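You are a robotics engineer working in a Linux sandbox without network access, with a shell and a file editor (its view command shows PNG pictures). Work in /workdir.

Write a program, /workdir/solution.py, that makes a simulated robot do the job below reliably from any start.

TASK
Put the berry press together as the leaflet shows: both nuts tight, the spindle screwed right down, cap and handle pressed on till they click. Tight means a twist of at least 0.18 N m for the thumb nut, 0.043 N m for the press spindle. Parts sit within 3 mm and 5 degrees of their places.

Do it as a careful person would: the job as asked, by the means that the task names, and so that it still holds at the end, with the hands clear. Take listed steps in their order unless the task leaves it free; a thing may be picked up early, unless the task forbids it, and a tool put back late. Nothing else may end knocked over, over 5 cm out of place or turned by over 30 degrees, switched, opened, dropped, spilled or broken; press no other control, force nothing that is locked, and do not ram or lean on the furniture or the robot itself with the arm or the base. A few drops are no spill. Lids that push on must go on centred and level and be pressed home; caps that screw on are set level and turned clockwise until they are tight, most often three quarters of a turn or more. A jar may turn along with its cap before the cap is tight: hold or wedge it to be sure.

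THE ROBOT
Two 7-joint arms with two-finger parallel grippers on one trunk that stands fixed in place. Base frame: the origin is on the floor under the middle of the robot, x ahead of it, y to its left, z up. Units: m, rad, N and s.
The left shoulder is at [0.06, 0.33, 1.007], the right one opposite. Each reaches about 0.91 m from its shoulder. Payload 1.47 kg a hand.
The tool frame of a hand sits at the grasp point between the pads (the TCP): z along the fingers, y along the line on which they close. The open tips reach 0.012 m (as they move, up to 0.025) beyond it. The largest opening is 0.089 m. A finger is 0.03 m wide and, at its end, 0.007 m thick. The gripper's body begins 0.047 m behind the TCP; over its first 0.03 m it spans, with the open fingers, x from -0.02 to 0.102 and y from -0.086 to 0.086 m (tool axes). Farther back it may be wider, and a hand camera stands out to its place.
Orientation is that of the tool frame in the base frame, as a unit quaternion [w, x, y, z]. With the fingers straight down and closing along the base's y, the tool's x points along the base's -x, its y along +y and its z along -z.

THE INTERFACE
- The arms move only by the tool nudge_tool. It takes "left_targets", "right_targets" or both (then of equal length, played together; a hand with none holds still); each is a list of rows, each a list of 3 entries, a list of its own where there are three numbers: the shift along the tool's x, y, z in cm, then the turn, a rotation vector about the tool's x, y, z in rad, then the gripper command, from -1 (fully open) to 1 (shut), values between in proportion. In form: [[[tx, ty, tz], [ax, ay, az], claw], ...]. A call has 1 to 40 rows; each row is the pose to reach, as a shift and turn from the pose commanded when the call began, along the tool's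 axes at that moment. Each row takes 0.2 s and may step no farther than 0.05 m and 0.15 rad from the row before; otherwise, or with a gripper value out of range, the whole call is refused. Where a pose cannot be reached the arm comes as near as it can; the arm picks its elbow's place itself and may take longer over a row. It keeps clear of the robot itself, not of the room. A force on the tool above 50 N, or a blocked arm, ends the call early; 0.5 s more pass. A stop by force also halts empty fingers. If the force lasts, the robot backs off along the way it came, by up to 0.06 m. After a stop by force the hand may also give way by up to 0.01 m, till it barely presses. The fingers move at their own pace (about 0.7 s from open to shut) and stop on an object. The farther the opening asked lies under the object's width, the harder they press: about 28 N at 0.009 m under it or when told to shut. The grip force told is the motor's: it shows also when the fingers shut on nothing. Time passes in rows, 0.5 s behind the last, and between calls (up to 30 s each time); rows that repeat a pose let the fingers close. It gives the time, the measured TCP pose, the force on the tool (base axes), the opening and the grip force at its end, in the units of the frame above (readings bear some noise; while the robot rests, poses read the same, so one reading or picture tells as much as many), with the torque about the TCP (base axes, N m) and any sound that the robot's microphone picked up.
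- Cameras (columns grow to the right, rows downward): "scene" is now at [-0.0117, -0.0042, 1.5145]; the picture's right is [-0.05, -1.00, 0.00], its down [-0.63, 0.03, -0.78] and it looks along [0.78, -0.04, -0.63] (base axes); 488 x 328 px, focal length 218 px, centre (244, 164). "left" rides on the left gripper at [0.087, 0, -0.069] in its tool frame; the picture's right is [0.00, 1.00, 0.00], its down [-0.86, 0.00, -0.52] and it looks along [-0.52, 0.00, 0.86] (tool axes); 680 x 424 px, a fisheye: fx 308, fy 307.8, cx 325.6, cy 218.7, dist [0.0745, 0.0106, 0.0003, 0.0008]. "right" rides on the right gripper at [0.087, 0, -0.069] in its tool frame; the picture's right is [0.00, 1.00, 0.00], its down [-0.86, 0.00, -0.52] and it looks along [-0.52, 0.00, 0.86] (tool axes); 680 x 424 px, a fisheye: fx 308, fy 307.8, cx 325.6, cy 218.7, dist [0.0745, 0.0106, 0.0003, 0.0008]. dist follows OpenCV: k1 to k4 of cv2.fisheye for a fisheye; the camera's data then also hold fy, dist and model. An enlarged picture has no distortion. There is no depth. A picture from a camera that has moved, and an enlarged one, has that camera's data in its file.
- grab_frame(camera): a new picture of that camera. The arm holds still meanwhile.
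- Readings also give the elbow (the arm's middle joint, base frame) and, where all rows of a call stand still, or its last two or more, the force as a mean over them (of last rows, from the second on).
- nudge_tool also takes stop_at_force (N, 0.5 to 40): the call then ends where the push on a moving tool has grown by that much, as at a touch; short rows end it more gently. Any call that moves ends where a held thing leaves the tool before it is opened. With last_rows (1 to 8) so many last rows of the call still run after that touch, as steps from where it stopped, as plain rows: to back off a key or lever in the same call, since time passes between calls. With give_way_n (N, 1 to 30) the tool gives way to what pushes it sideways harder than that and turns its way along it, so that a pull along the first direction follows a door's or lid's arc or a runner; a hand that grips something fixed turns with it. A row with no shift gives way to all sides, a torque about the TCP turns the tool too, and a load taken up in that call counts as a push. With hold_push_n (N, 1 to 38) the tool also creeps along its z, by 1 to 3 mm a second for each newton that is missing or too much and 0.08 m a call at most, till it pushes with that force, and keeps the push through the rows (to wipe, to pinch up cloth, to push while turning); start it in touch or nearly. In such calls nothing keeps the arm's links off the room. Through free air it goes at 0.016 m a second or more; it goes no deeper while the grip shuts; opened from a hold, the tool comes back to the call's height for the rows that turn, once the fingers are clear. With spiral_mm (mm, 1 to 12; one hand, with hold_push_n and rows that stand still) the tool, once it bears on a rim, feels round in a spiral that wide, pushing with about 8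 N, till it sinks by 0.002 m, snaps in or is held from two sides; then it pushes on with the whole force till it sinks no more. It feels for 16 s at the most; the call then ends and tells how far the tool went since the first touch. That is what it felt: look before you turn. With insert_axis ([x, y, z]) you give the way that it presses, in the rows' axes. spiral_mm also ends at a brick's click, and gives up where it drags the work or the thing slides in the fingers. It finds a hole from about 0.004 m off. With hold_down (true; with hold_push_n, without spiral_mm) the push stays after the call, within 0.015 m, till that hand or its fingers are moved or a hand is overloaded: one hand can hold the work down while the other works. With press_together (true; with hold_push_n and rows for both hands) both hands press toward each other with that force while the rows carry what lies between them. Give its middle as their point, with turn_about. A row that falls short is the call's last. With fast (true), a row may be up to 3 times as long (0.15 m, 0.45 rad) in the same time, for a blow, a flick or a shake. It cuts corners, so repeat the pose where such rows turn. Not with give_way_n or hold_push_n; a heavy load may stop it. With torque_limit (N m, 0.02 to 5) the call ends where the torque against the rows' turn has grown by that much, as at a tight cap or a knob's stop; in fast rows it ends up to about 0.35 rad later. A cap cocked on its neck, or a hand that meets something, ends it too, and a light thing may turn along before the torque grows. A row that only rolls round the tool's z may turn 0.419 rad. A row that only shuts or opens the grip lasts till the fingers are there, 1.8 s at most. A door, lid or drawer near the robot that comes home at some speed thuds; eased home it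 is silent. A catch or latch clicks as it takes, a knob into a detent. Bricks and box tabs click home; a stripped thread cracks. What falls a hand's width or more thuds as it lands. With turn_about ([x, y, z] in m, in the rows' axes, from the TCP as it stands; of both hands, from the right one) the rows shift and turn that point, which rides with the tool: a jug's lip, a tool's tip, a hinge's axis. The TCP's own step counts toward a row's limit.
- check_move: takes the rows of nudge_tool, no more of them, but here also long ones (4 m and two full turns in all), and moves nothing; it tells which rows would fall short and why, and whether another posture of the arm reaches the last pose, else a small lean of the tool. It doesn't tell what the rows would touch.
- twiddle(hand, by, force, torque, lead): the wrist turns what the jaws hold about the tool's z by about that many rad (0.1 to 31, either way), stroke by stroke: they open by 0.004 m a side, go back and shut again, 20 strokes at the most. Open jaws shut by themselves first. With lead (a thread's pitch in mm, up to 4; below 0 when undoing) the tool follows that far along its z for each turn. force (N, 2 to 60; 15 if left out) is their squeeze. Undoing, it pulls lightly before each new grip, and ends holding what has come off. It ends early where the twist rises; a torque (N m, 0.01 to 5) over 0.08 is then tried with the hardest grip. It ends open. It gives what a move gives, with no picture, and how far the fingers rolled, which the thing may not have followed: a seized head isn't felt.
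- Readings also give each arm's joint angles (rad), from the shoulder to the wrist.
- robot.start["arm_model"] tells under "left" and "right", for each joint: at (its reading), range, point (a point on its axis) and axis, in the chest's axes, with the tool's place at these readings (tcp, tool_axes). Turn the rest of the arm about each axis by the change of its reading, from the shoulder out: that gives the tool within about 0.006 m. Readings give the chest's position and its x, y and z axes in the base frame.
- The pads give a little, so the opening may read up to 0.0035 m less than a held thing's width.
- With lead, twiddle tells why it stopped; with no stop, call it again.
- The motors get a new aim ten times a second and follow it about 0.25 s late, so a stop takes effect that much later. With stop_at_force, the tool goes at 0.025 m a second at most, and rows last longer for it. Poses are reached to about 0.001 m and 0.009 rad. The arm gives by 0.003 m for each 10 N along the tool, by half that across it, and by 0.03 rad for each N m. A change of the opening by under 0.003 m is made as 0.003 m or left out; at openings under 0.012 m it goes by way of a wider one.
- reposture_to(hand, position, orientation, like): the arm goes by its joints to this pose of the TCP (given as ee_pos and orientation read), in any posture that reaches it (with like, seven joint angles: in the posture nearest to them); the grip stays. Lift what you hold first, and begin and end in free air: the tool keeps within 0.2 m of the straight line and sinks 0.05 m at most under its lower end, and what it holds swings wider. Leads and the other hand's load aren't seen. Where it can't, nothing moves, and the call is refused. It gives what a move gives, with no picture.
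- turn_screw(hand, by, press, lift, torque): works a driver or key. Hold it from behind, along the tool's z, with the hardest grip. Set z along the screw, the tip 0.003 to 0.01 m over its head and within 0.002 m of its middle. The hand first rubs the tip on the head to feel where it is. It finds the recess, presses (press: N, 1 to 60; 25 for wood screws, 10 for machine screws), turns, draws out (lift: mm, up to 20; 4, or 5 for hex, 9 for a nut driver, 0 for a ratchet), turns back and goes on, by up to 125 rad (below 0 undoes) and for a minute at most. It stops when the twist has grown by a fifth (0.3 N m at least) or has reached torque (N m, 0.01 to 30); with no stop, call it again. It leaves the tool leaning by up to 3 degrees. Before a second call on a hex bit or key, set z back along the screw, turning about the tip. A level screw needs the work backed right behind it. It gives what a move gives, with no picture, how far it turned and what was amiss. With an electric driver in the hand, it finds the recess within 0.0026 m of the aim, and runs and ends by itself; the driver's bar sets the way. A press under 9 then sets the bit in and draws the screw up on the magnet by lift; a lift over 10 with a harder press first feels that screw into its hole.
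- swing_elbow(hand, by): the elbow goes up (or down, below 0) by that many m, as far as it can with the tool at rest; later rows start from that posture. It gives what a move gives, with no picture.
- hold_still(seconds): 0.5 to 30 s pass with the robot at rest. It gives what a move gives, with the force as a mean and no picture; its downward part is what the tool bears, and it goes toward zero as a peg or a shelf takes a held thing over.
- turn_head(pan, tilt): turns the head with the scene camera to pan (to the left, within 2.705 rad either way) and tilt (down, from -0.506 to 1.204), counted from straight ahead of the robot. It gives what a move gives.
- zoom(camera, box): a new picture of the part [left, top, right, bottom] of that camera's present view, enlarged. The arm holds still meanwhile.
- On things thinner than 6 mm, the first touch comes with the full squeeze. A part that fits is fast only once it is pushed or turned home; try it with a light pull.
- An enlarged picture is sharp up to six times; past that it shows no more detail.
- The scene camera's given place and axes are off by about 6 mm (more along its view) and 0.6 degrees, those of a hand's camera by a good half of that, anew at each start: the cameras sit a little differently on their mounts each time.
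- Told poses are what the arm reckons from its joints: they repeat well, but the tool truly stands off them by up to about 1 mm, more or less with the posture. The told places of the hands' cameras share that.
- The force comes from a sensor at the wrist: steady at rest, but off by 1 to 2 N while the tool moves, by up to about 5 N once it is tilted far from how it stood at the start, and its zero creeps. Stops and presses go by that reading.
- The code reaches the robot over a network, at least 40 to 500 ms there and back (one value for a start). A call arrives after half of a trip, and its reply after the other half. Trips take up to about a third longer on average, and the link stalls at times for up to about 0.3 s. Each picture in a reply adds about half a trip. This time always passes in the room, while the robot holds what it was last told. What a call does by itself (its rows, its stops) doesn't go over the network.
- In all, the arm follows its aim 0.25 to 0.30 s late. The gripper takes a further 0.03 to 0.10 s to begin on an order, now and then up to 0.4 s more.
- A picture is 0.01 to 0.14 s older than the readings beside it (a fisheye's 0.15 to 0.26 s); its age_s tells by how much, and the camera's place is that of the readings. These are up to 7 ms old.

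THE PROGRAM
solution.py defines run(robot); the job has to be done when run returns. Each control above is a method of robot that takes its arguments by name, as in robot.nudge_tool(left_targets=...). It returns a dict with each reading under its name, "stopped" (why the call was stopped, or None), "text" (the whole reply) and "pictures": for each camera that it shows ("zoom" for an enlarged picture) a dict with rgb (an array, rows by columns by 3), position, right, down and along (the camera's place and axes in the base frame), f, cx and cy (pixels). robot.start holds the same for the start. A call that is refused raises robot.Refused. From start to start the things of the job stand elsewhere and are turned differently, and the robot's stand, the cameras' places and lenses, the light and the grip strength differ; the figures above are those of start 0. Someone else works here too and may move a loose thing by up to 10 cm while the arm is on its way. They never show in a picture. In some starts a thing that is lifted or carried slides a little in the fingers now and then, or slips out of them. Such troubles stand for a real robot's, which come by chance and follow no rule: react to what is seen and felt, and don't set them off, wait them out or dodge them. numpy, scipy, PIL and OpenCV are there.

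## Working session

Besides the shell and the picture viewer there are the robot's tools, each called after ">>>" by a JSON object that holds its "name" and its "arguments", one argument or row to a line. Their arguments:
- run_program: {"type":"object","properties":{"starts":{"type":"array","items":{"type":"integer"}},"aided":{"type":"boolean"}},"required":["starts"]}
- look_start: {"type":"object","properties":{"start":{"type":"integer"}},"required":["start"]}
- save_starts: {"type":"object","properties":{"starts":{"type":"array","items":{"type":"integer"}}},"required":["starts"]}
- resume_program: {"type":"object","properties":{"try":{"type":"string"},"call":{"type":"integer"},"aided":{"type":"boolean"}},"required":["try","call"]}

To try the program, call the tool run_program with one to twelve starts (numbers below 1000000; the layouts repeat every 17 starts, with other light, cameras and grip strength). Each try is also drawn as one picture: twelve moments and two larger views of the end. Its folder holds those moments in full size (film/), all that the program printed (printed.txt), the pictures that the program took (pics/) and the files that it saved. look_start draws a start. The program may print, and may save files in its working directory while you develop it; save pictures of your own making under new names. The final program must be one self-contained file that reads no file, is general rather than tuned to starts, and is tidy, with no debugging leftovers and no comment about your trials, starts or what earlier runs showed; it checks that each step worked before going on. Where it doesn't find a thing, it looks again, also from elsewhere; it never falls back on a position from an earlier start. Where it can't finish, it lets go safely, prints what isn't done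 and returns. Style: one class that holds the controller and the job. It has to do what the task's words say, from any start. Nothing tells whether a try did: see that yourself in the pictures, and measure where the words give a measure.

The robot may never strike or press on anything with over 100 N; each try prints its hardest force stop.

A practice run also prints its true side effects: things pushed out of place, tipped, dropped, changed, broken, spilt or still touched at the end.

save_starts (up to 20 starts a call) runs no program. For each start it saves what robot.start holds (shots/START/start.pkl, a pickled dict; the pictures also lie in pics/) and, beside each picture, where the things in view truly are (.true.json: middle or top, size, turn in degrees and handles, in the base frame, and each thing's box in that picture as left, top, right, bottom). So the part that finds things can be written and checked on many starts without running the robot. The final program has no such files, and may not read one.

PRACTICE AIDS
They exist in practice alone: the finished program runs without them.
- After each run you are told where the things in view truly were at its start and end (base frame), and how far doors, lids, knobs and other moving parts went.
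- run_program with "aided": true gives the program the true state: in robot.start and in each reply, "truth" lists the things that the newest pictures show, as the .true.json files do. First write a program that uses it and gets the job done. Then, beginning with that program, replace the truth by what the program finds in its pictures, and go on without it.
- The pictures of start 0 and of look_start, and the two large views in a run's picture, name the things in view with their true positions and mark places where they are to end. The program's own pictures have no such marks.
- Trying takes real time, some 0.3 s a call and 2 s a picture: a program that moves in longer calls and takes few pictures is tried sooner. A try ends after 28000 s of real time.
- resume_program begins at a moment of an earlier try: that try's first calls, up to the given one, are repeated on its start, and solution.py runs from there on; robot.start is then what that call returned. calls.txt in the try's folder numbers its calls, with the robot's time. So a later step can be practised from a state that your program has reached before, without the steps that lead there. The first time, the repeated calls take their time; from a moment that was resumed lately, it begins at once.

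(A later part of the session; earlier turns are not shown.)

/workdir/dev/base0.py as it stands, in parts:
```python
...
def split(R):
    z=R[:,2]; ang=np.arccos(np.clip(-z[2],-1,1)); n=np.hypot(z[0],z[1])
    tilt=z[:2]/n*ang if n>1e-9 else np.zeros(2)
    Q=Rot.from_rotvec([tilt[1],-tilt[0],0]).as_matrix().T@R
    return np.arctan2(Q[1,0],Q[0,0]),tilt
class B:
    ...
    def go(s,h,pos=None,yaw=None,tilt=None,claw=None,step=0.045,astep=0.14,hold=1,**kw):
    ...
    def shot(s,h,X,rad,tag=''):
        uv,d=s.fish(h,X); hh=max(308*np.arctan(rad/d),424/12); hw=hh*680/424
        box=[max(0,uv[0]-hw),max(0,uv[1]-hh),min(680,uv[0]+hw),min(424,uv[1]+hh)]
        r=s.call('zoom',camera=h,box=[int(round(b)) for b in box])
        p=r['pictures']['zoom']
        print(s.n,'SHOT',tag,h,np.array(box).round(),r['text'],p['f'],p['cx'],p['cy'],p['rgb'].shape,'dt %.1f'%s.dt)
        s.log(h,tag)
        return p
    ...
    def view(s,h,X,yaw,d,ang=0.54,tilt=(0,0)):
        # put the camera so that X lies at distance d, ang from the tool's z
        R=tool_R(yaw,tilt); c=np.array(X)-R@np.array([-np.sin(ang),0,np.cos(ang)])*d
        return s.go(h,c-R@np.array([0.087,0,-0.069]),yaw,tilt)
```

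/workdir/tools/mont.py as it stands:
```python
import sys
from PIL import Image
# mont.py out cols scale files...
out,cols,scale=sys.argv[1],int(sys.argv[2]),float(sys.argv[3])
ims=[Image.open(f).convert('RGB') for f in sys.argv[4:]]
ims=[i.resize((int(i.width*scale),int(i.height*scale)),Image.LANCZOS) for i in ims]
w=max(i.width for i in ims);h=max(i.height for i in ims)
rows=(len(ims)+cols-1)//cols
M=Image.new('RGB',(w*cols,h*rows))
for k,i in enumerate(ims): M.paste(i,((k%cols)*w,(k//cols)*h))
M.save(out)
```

```bash
cd /workdir; P=runs/004_start1/pics; python3 tools/mont.py v/a.png 2 1 $P/004_right.png $P/014_right.png $P/005_zoom.png $P/016_zoom.png; python3 - <<'E'
import pickle,numpy as np
from scipy.spatial.transform import Rotation as Rot
np.set_printoptions(precision=4,suppress=True)
for s in range(0,17,3):
    st=pickle.load(open(f'/workdir/shots/{s}/start.pkl','rb'))
    for h in ('left','right'):
        p=st['pictures'][h]; R=np.array(st['arm_model'][h]['tool_axes']).T
        print(s,h,R.T@(p['position']-st[h+'_ee_pos']),R.T@p['along'],R.T@p['right'])
E
```

```text
0 left [ 0.0866  0.0005 -0.0691] [-0.5164  0.001   0.8564] [0.0022 1.     0.0001]
0 right [ 0.0854 -0.0002 -0.0693] [-0.5161  0.0008  0.8565] [0.002  1.     0.0004]
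3 left [ 0.0864 -0.0004 -0.0691] [-0.5166 -0.0011  0.8562] [-0.0009  1.      0.0008]
3 right [ 0.0876 -0.0005 -0.0695] [-0.517 -0.001  0.856] [-0.0007  1.      0.0008]
6 left [ 0.0864  0.0006 -0.0692] [-0.5163  0.0009  0.8564] [ 0.0006  1.     -0.0006]
6 right [ 0.0854 -0.0006 -0.069 ] [-0.5163  0.0006  0.8564] [ 0.0008  1.     -0.0003]
9 left [ 0.0861 -0.0006 -0.069 ] [-0.518   0.0018  0.8554] [ 0.0011  1.     -0.0014]
9 right [ 0.0875 -0.0007 -0.0691] [-0.518   0.0019  0.8554] [ 0.0012  1.     -0.0015]
12 left [ 0.0863 -0.0002 -0.069 ] [-0.5162 -0.0013  0.8565] [-0.0005  1.      0.0012]
12 right [ 0.0863 -0.0009 -0.069 ] [-0.5165 -0.0016  0.8563] [-0.0007  1.      0.0014]
15 left [ 0.0868 -0.0003 -0.0692] [-0.518   0.0002  0.8553] [0.0017 1.     0.0008]
15 right [ 0.0877  0.0006 -0.0692] [-0.518  -0.0003  0.8554] [0.0013 1.     0.0012]
```

View /workdir/v/a.png

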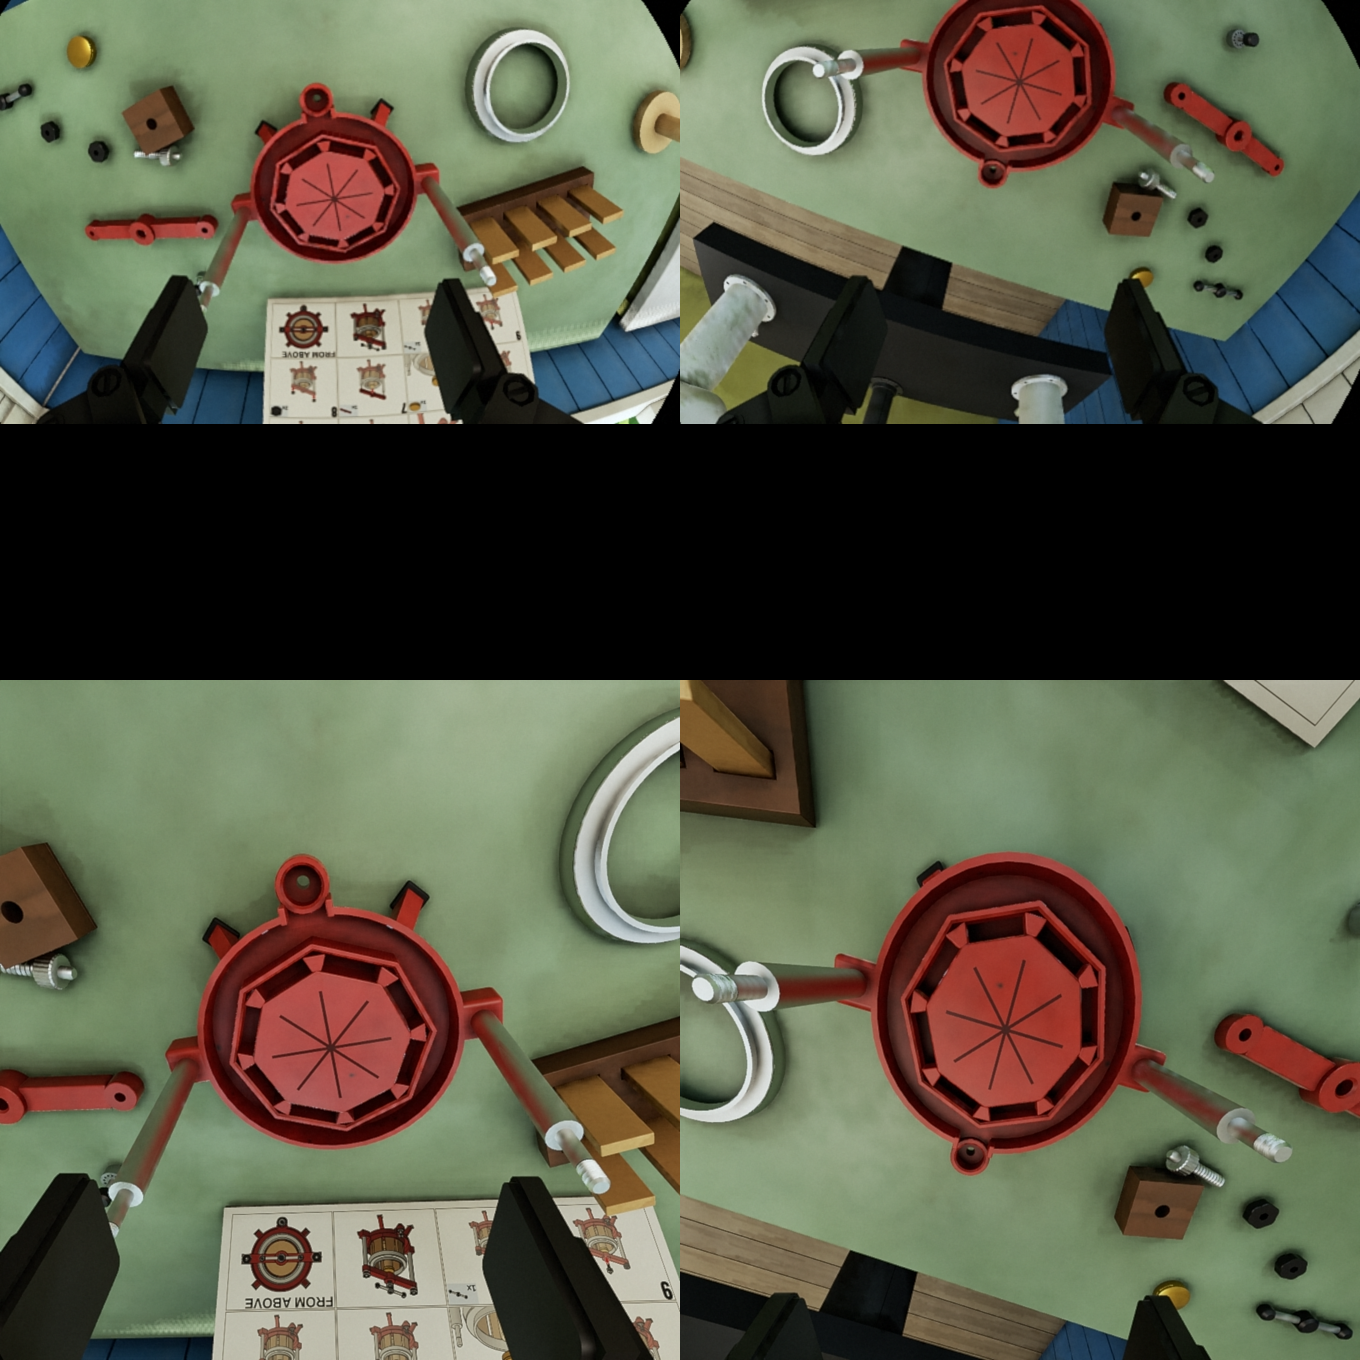

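```bash
cd /workdir; python3 - <<'E'
import pickle,numpy as np,json,glob
from scipy.spatial.transform import Rotation as Rot
np.set_printoptions(precision=4,suppress=True)
L=[json.loads(l) for l in open('runs/004_start1/shots.jsonl')]
fs=sorted(glob.glob('runs/004_start1/pics/0*.json'))[3:]
for l,f in list(zip(L,fs))[::2]:
    p=json.load(open(f)); q=l['quat']; R=Rot.from_quat(q[1:]+q[:1]).as_matrix()
    C=np.array([p['right'],p['down'],p['along']]).T
    print(R.T@(np.array(p['position'])-l['pos']),R.T@p['along'],R.T@p['right'], C.T@(np.array(p['position'])-l['pos']))
st=pickle.load(open('shots/2/start.pkl','rb')); p=st['pictures']['scene']
for n,(u,v) in dict(spindle=(1253-976,203),handle=(1316-976,195),block=(1270-976,169),cap=(1285-976,191)).items():
    d=p['along']+p['right']*(u-p['cx'])/p['f']+p['down']*(v-p['cy'])/p['f']; z=0.77 if n=='block' else 0.748
    print(n,p['position']+d*(z-p['position'][2])/d[2])
E
```

```text
[ 0.0866  0.0007 -0.069 ] [-0.5177  0.001   0.8555] [-0.0005  1.     -0.0015] [ 0.0008 -0.0384 -0.1039]
[ 0.0875  0.0005 -0.0693] [-0.5166  0.      0.8562] [0.0001 1.0001 0.0001] [ 0.0005 -0.0391 -0.1045]
[ 0.0878  0.0001 -0.0693] [-0.5164 -0.0025  0.8564] [-0.0017  1.      0.0019] [-0.0001 -0.0394 -0.1047]
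[ 0.0874 -0.0008 -0.0693] [-0.5183 -0.0021  0.8552] [-0.0007  0.9999  0.002 ] [-0.001  -0.0388 -0.1046]
[ 0.0866 -0.001  -0.0693] [-0.5181 -0.      0.8553] [0.0008 1.     0.0004] [-0.001  -0.0382 -0.1041]
[ 0.0857 -0.0007 -0.0692] [-0.5185  0.0008  0.8551] [ 0.0002  1.     -0.001 ] [-0.0006 -0.0374 -0.1036]
[ 0.0855  0.0004 -0.0693] [-0.5164  0.0008  0.8563] [ 0.0005  1.     -0.0006] [ 0.0005 -0.0374 -0.1035]
spindle [ 0.4397 -0.0944  0.748 ]
handle [ 0.4986 -0.3602  0.748 ]
block [ 0.6094 -0.1731  0.77  ]
cap [ 0.5092 -0.2325  0.748 ]
```

```bash
cd /workdir; cat > dev/e2.py <<'E'
def run(robot):
    b=B(robot)
    def tour(h,name,X,rad,views):
        for yaw,d,ang,tl in views:
            t=np.array([-np.cos(yaw),-np.sin(yaw)])*tl
            b.view(h,X,yaw,d,ang,t)
            b.shot(h,X,rad,name)
    b.go('right',[0.40,-0.2,1.0],2.8,(0,0))
    tour('right','spindle',[0.435,-0.094,0.752],0.04,[(2.8,0.16,0.05,0),(1.6,0.19,0.75,0),(0.3,0.19,0.75,0),(-1.4,0.19,0.75,0)])
    tour('right','cap',[0.495,-0.23,0.746],0.028,[(-1.4,0.14,0.05,0),(0,0.18,0.75,0.3),(2.0,0.18,0.75,0.3)])
    tour('right','handle',[0.49,-0.36,0.75],0.07,[(2.0,0.16,0.05,0),(1.4,0.19,0.75,0.3),(-0.3,0.19,0.75,0.3),(-1.7,0.19,0.75,0.3)])
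    tour('right','nut',[0.599,-0.341,0.748],0.022,[(-1.7,0.14,0.05,0),(-0.3,0.17,0.75,0.4),(1.9,0.17,0.75,0.4)])
    tour('right','block',[0.60,-0.173,0.76],0.05,[(-1.6,0.22,0.05,0),(-2.4,0.24,0.75,0)])
    b.go('right',[0.5,-0.3,1.0],-2.4,(0,0))
    tour('right','yoke',[0.726,-0.221,0.753],0.125,[(-2.6,0.25,0.6,0),(-1.6,0.3,0.6,0),(0,0.26,0.1,-0.2)])
    b.go('right',[0.45,-0.3,1.1],0,(0,0))
    for yaw in (0,1.3,2.7,-1.3,-2.3):
        b.go('right',[0.57,0.0,1.02],yaw,(0,0)); b.shot('right',[0.646,0.039,0.83],0.13,'pan')
        b.shot('right',[0.646,0.039,0.81],0.07,'pan')
    b.go('right',[0.4,-0.3,1.1],0,(0,0))
    b.go('left',[0.35,0.35,1.05],2.6,(0,0))
    tour('left','sieve',[0.392,0.125,0.76],0.028,[(1.8,0.16,0.05,0),(0.9,0.18,0.75,0.4),(-1.2,0.18,0.75,0.4),(-2.6,0.18,0.75,0.4)])
    b.go('left',[0.4,0.2,0.95],-2.6,(0,0))
    tour('left','hoop',[0.457,0.261,0.754],0.08,[(-2.6,0.2,0.2,0),(-1.2,0.25,0.75,0.3),(0.3,0.25,0.75,0.1)])
    b.go('left',[0.45,0.3,1.0],0.3,(0,0))
    tour('left','ram',[0.432,0.403,0.79],0.065,[(0.3,0.22,0.1,0),(1.6,0.25,0.75,0.3),(2.8,0.25,0.75,0.3)])
    b.go('left',[0.5,0.35,1.0],2.8,(0,0))
    tour('left','rack',[0.683,0.332,0.79],0.125,[(2.8,0.28,0.65,0),(1.5,0.28,0.5,0),(0,0.24,0.1,0),(-1.6,0.28,0.6,0)])
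    b.go('left',[0.5,0.2,1.05],0,(0,0))
    for yaw in (0,1.3,-1.3,-2.7):
        b.go('left',[0.6,0.08,1.02],yaw,(0,0)); b.shot('left',[0.646,0.039,0.83],0.13,'pan')
        b.shot('left',[0.646,0.039,0.81],0.07,'pan')
E
cat dev/base0.py dev/e2.py > solution.py
```

```text
(no output)
```

>>> {"name": "run_program", "arguments": {
  "starts": [2]
}}

```text
start 2: the program ran to its end; ended at 188 s after 102 calls; force stops 0; side effects: none; picture: runs/005_start2/film.png
truly, at the start (base frame, m): press pan middle [0.637, 0.038, 0.851], turned -86.0 degrees; spout sieve middle [0.392, 0.125, 0.76], turned 73.0 degrees; oak stave middle [0.668, 0.414, 0.793], turned -101.0 degrees; oak stave middle [0.658, 0.363, 0.793], turned -101.0 degrees; oak stave middle [0.649, 0.312, 0.793], turned -101.0 degrees; oak stave middle [0.639, 0.261, 0.793], turned -101.0 degrees; oak stave middle [0.727, 0.403, 0.793], turned -101.0 degrees; oak stave middle [0.717, 0.352, 0.793], turned -101.0 degrees; oak stave middle [0.708, 0.301, 0.793], turned -101.0 degrees; oak stave middle [0.698, 0.25, 0.793], turned -101.0 degrees; basket hoop middle [0.457, 0.261, 0.754], turned -172.0 degrees; press ram middle [0.432, 0.403, 0.791], turned 0.0 degrees; press yoke middle [0.726, -0.221, 0.753], turned -96.0 degrees; thrust cap middle [0.495, -0.23, 0.746], turned -134.0 degrees; thumb nut middle [0.656, -0.287, 0.748], turned -54.0 degrees; thumb nut middle [0.599, -0.341, 0.748], turned -164.0 degrees
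truly, at the end (base frame, m): press pan middle [0.637, 0.038, 0.851], turned -86.0 degrees; spout sieve middle [0.392, 0.125, 0.76], turned 73.0 degrees; oak stave middle [0.668, 0.414, 0.793], turned -101.0 degrees; oak stave middle [0.658, 0.363, 0.793], turned -101.0 degrees; oak stave middle [0.649, 0.312, 0.793], turned -101.0 degrees; oak stave middle [0.639, 0.261, 0.793], turned -101.0 degrees; oak stave middle [0.727, 0.403, 0.793], turned -101.0 degrees; oak stave middle [0.717, 0.352, 0.793], turned -101.0 degrees; oak stave middle [0.708, 0.301, 0.793], turned -101.0 degrees; oak stave middle [0.698, 0.25, 0.793], turned -101.0 degrees; basket hoop middle [0.457, 0.261, 0.754], turned -172.0 degrees; press ram middle [0.432, 0.403, 0.791], turned 0.0 degrees; press yoke middle [0.726, -0.221, 0.753], turned -96.0 degrees; thrust cap middle [0.495, -0.23, 0.746], turned -134.0 degrees; thumb nut middle [0.656, -0.287, 0.748], turned -54.0 degrees; thumb nut middle [0.599, -0.341, 0.748], turned -164.0 degrees
0.2   -0.301] [ 0.008 -0.006 -0.002] q [-0.649  0.398  0.773  1.67  -0.302  1.192  0.194] F [-0.1, 0.1, -0.1] op 0.089 t 162.6 dt 2.0 []
87 SHOT rack left [ 90.   0. 565. 229.] 1.03 times; it has an f, cx and cy of its own 316.6 336.0 490.7 (680, 680, 3) dt 1.4
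88 left go [0.6809 0.2609 0.9521] -1.6 [0. 0.] err [-0.2239  0.2696 -0.594 ] [-0.0056  0.0057  0.0009] q [-0.489  0.757  0.946  1.29  -0.597  1.388 -1.176] F [-0.1, 0.2, -0.1] op 0.089 t 166.6 dt 2.1 []
89 SHOT rack left [117. 108. 532. 367.] 1.35 times; it has an f, cx and cy of its own 415.5 342.2 306.1 (680, 680, 3) dt 1.6
90 left go [0.5  0.2  1.05] 0 [0. 0.] err [-0.4 -0.7 -0.4] [0.002 0.    0.   ] q [-0.719 -0.126  0.953  1.881  0.103  1.335  0.206] F [-0.3, 0.0, -0.1] op 0.089 t 170.7 dt 2.4 []
91 left go [0.6  0.08 1.02] 0 [0. 0.] err [ 0.3 -0.2  0.1] [ 0.002  0.    -0.002] q [-0.202  0.595  0.946  1.306 -0.476  1.473  0.702] F [0.0, 0.0, -0.2] op 0.089 t 172.6 dt 1.2 []
92 SHOT pan left [150.   0. 600. 240.] 1.07 times; it has an f, cx and cy of its own 330.2 239.1 501.2 (680, 680, 3) dt 1.5
93 SHOT pan left [253.  22. 491. 170.] 2.39 times; it has an f, cx and cy of its own 737.4 197.2 686.1 (680, 680, 3) dt 1.4
94 left go [0.6  0.08 1.02] 1.3 [0. 0.] err [0.3 0.  0.4] [0.0016 0.0012 0.0042] q [-0.068  0.515  0.712  1.314 -0.332  1.433  1.929] F [-0.2, 0.2, 0.0] op 0.089 t 176.7 dt 2.0 []
95 SHOT pan left [176.  50. 594. 310.] 1.25 times; it has an f, cx and cy of its own 386.3 217.5 412.0 (680, 680, 3) dt 1.4
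96 SHOT pan left [271. 103. 493. 241.] 2.77 times; it has an f, cx and cy of its own 852.2 157.9 486.8 (680, 680, 3) dt 1.6
97 left go [0.6  0.08 1.02] -1.3 [0. 0.] err [-0.1  0.  -0.2] [-0.0068 -0.0024 -0.0042] q [-0.309  0.696  1.166  1.306 -0.628  1.522 -0.522] F [-0.1, 0.1, 0.0] op 0.089 t 182.6 dt 3.0 []
98 SHOT pan left [ 59.   0. 511. 235.] 1.08 times; it has an f, cx and cy of its own 331.6 422.9 502.6 (680, 680, 3) dt 1.5
99 SHOT pan left [168.  16. 407. 165.] 2.38 times; it has an f, cx and cy of its own 733.5 457.0 698.7 (680, 680, 3) dt 1.5
100 left go [0.6  0.08 1.02] -2.7 [0. 0.] err [ 0.2  0.5 -0.2] [ 0.0048 -0.003   0.0042] q [-0.358  0.833  1.37   1.283 -0.817  1.621 -1.829] F [-0.2, 0.0, -0.1] op 0.089 t 186.9 dt 2.0 []
101 SHOT pan left [ 52.  44. 473. 306.] 1.23 times; it has an f, cx and cy of its own 377.8 469.2 420.8 (680, 680, 3) dt 1.5
102 SHOT pan left [155.  98. 378. 237.] 2.73 times; it has an f, cx and cy of its own 842.3 529.3 500.0 (680, 680, 3) dt 1.5
```

```bash
cd /workdir; D=$(ls -d runs/* | tail -1); grep -v SHOT $D/printed.txt | awk '{print}' | grep -E "stopped|Error|Refused"; ls $D/pics | wc -l; python3 - <<'E'
import json,glob,subprocess
D=sorted(glob.glob('runs/*'))[-1]
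L=[json.loads(l) for l in open(D+'/shots.jsonl')]
fs=sorted(glob.glob(D+'/pics/*zoom.png'))
print([(l['tag'],f.split('/')[-1][:3]) for l,f in zip(L,fs)])
subprocess.run(['python3','tools/mont.py','v/a.png','3','0.75']+fs[:6])
E
```

```text
108
[('spindle', '003'), ('spindle', '006'), ('spindle', '008'), ('spindle', '011'), ('cap', '013'), ('cap', '016'), ('cap', '019'), ('handle', '021'), ('handle', '024'), ('handle', '026'), ('handle', '029'), ('nut', '032'), ('nut', '034'), ('nut', '037'), ('block', '040'), ('block', '042'), ('yoke', '046'), ('yoke', '049'), ('yoke', '051'), ('pan', '055'), ('pan', '056'), ('pan', '059'), ('pan', '060'), ('pan', '062'), ('pan', '063'), ('pan', '067'), ('pan', '068'), ('pan', '070'), ('pan', '071'), ('sieve', '076'), ('sieve', '079'), ('sieve', '082'), ('sieve', '084'), ('hoop', '088'), ('hoop', '090'), ('hoop', '093'), ('ram', '096'), ('ram', '099'), ('ram', '101'), ('rack', '105'), ('rack', '107'), ('rack', '109'), ('rack', '112'), ('pan', '115'), ('pan', '116'), ('pan', '119'), ('pan', '120'), ('pan', '122'), ('pan', '123'), ('pan', '126'), ('pan', '127')]
```

```bash
cd /workdir; P=runs/005_start2/pics; python3 tools/mont.py v/a.png 4 0.6 $(for n in 003 006 008 011 021 024 026 029 013 019 032 037; do echo $P/${n}_zoom.png; done); python3 tools/mont.py v/b.png 4 0.6 $(for n in 076 079 088 090 096 099 040 042 046 051 105 109; do echo $P/${n}_zoom.png; done)
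```

```text
(no output)
```

View /workdir/v/a.png

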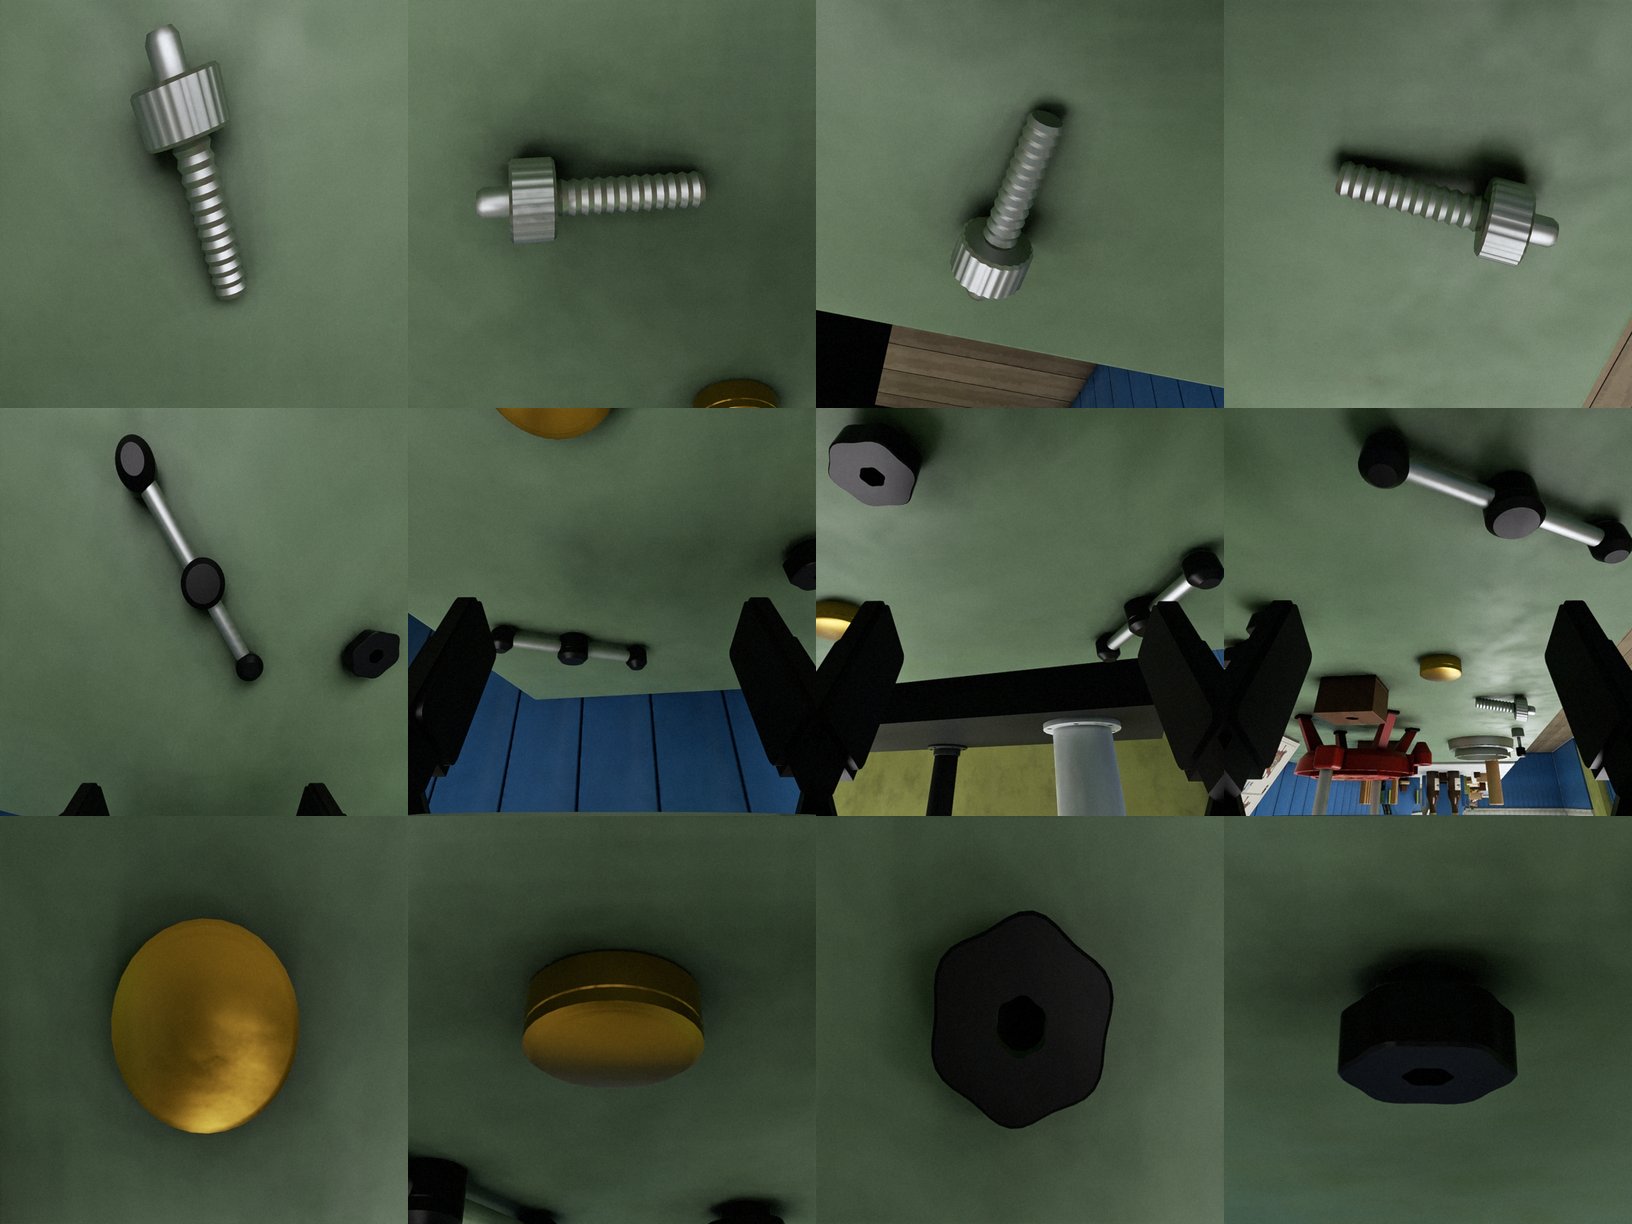

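View /workdir/v/b.png

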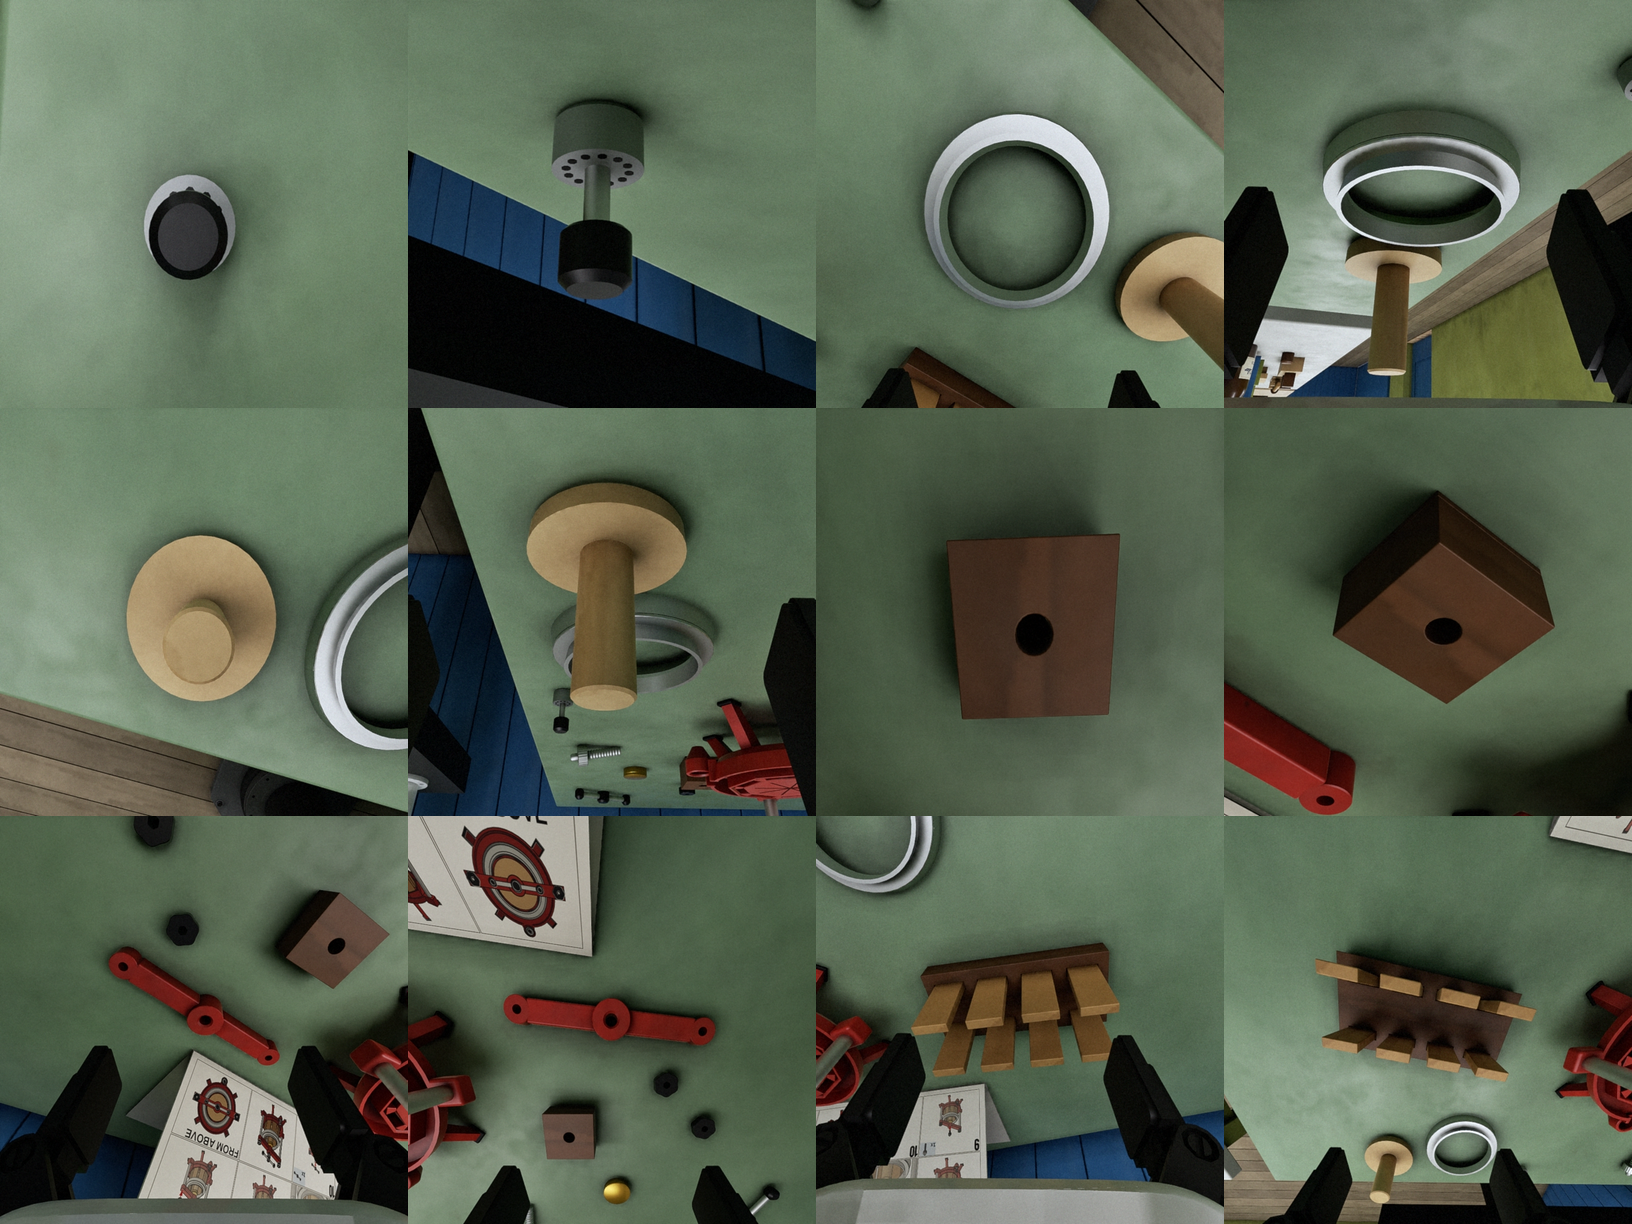

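```bash
cd /workdir; P=runs/005_start2/pics; python3 tools/mont.py v/a.png 2 1.1 $(for n in 056 063 116 126; do echo $P/${n}_zoom.png; done)
```

```text
(no output)
```

View /workdir/v/a.png

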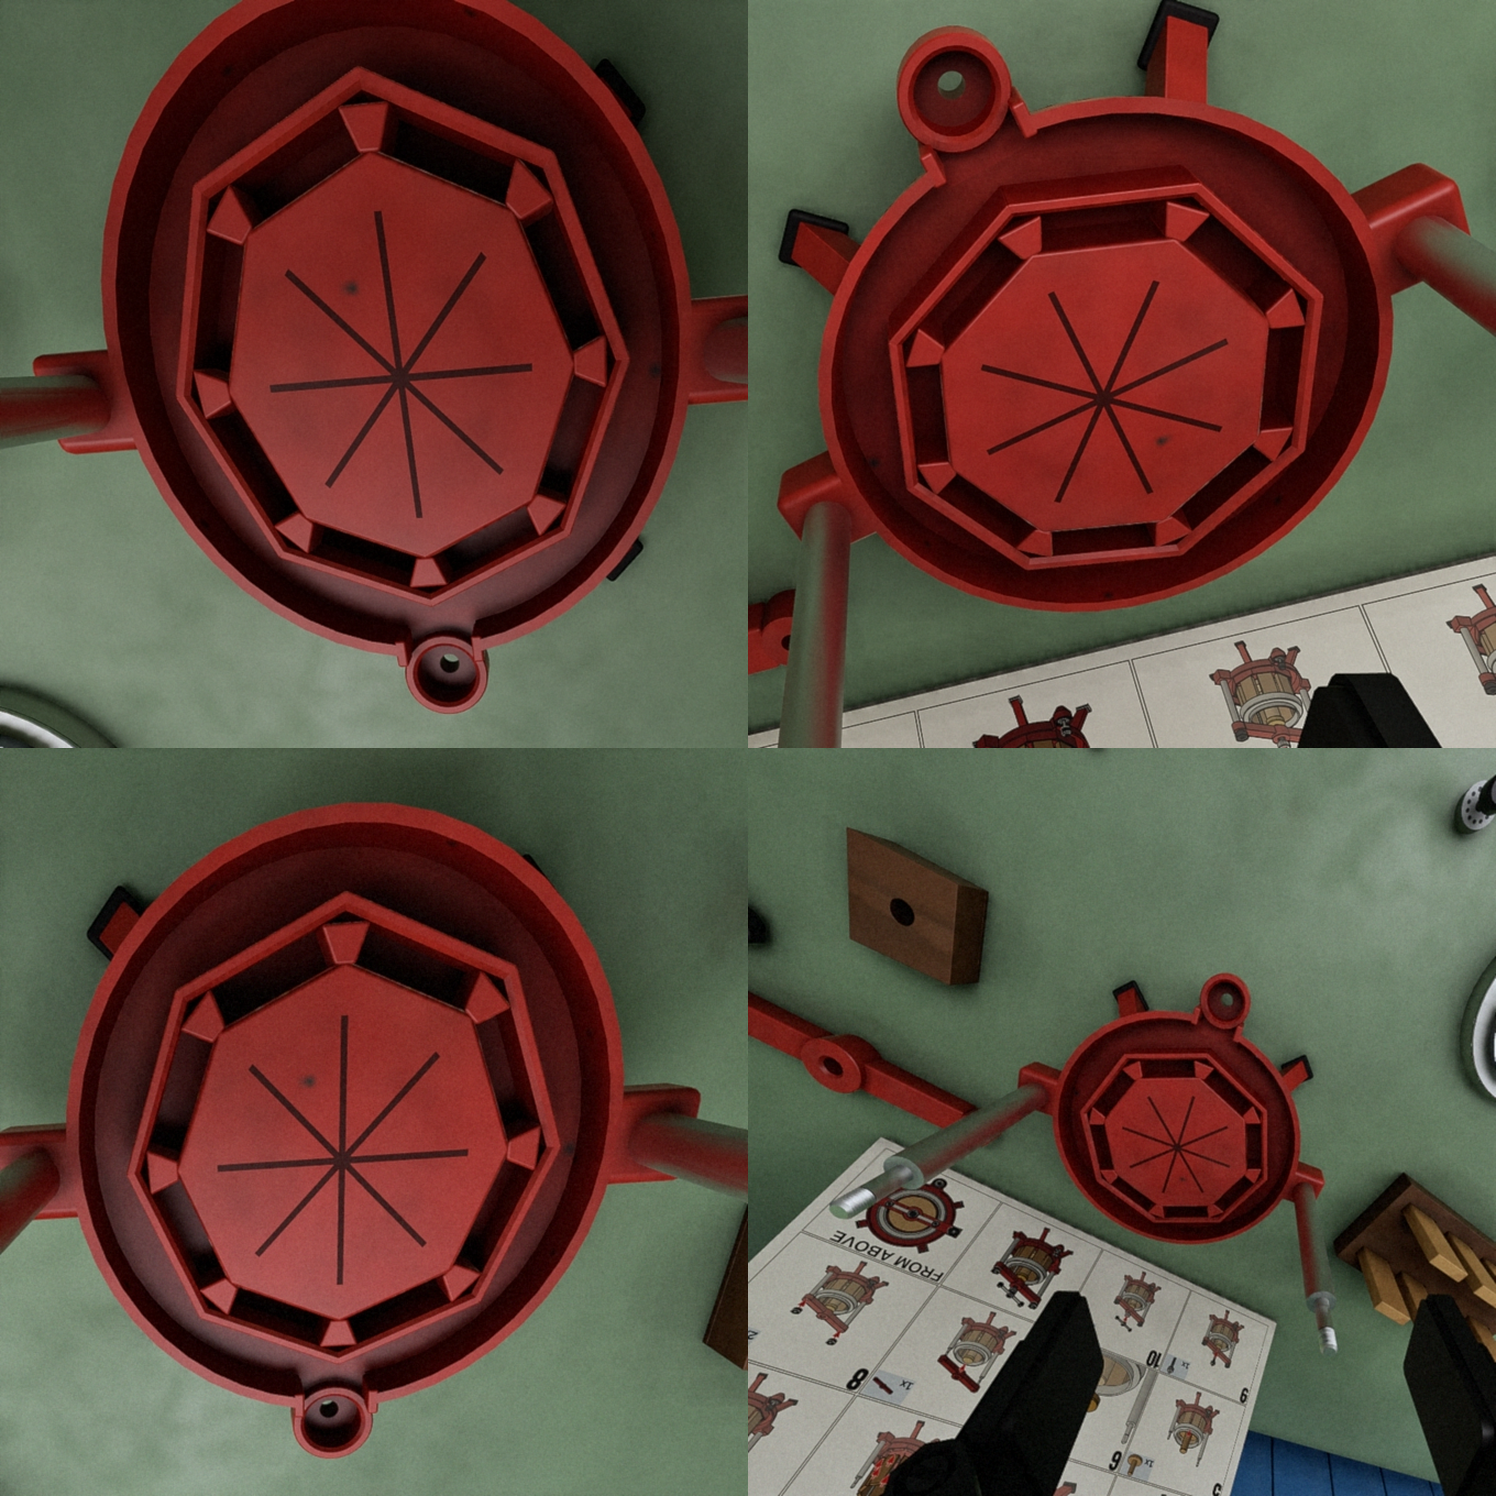

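```bash
cd /workdir; cat > tools/util.py <<'E'
import json,glob,numpy as np,cv2
from scipy.spatial.transform import Rotation as Rot
np.set_printoptions(precision=4,suppress=True,linewidth=200)
def load(D):
    L=[json.loads(l) for l in open(D+'/shots.jsonl')]
    fs=sorted(glob.glob(D+'/pics/*zoom.json'))
    out=[]
    for l,f in zip([l for l in L if l['tag']!='frame'],fs):
        p=json.load(open(f)); T=np.eye(4); T[:3,:3]=Rot.from_matrix(np.array([p['right'],p['down'],p['along']]).T).as_matrix(); T[:3,3]=p['position']
        out.append(dict(l,id=f.split('/')[-1][:3],rgb=cv2.imread(f[:-4]+'png')[...,::-1].copy(),T=T,f=p['f'],cx=p['cx'],cy=p['cy']))
    return out
def proj(v,X):
    c=(np.asarray(X)-v['T'][:3,3])@v['T'][:3,:3]
    return c[...,:2]/c[...,2:]*v['f']+[v['cx'],v['cy']]
def ray(v,uv):
    d=v['T'][:3,:3]@np.array([(uv[0]-v['cx'])/v['f'],(uv[1]-v['cy'])/v['f'],1]); return v['T'][:3,3],d/np.linalg.norm(d)
def tri(pairs):
    A=np.zeros((3,3));b=np.zeros(3)
    for v,uv in pairs:
        o,d=ray(v,uv); M=np.eye(3)-np.outer(d,d); A+=M; b+=M@o
    X=np.linalg.solve(A,b); return X,[np.round(proj(v,X)-uv,1) for v,uv in pairs]
def rect(v,O,ex,ey,half,n=700,grid=0.01,gain=1.0):
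    s=np.linspace(-half,half,n); X=np.array(O)+s[None,:,None]*np.array(ex)-s[:,None,None]*np.array(ey)
    uv=proj(v,X).astype(np.float32); im=cv2.remap(v['rgb'],uv[...,0],uv[...,1],cv2.INTER_CUBIC)
    im=(255*(im/255.)**(1/gain)).astype(np.uint8); ov=im.copy()
    for g in np.arange(-int(half/grid),int(half/grid)+1):
        k=int(round((g*grid+half)/(2*half)*(n-1))); cv2.line(ov,(k,0),(k,n),(255,255,255),1); cv2.line(ov,(0,k),(n,k),(255,255,255),1)
        cv2.putText(im,'%d'%round(g*grid*1000),(k+1,10),0,0.35,(255,255,0)); cv2.putText(im,'%d'%round(-g*grid*1000),(0,k-1),0,0.35,(255,255,0))
    return cv2.addWeighted(im,0.8,ov,0.2,0)
def save(name,ims,cols):
    h=max(i.shape[0] for i in ims);w=max(i.shape[1] for i in ims);M=np.zeros((h*((len(ims)+cols-1)//cols),w*cols,3),np.uint8)
    for k,i in enumerate(ims): M[k//cols*h:k//cols*h+i.shape[0],k%cols*w:k%cols*w+i.shape[1]]=i
    cv2.imwrite(name,M[...,::-1])
E
cat > /tmp/a.py <<'E'
import sys; sys.path.insert(0,'tools')
from util import *
V={v['id']:v for v in load('runs/005_start2')}
s=1/1.1
print(tri([(V['056'],np.array([401,378])*s),(V['063'],np.array([1104-748,398])*s)]))
print(tri([(V['056'],np.array([450,662])*s),(V['063'],np.array([950-748,80])*s)]))
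print(tri([(V['056'],np.array([447,674])*s),(V['063'],np.array([953-748,98])*s)]))
print(tri([(V['056'],np.array([359,67])*s),(V['063'],np.array([1028-748,566])*s)]))
X,_=tri([(V['056'],np.array([401,378])*s),(V['063'],np.array([1104-748,398])*s)])
a=np.radians(-86);ex=np.array([np.cos(a),np.sin(a),0]);ey=np.array([-np.sin(a),np.cos(a),0])
save('v/a.png',[rect(V['063'],X,ex,ey,0.125,n=900,gain=1.4)],1)
E
python3 /tmp/a.py
```

```text
(array([0.6527, 0.0391, 0.8127]), [array([-1.6, -0.4]), array([-1.6,  0.2])])
(array([0.5507, 0.0323, 0.7802]), [array([-0.7, -0.1]), array([-1. ,  0.2])])
(array([0.5521, 0.0317, 0.7982]), [array([-0.3, -0.1]), array([-0.4,  0.1])])
(array([0.7035, 0.0177, 0.8366]), [array([85.9, 68.5]), array([69. , 15.4])])
```

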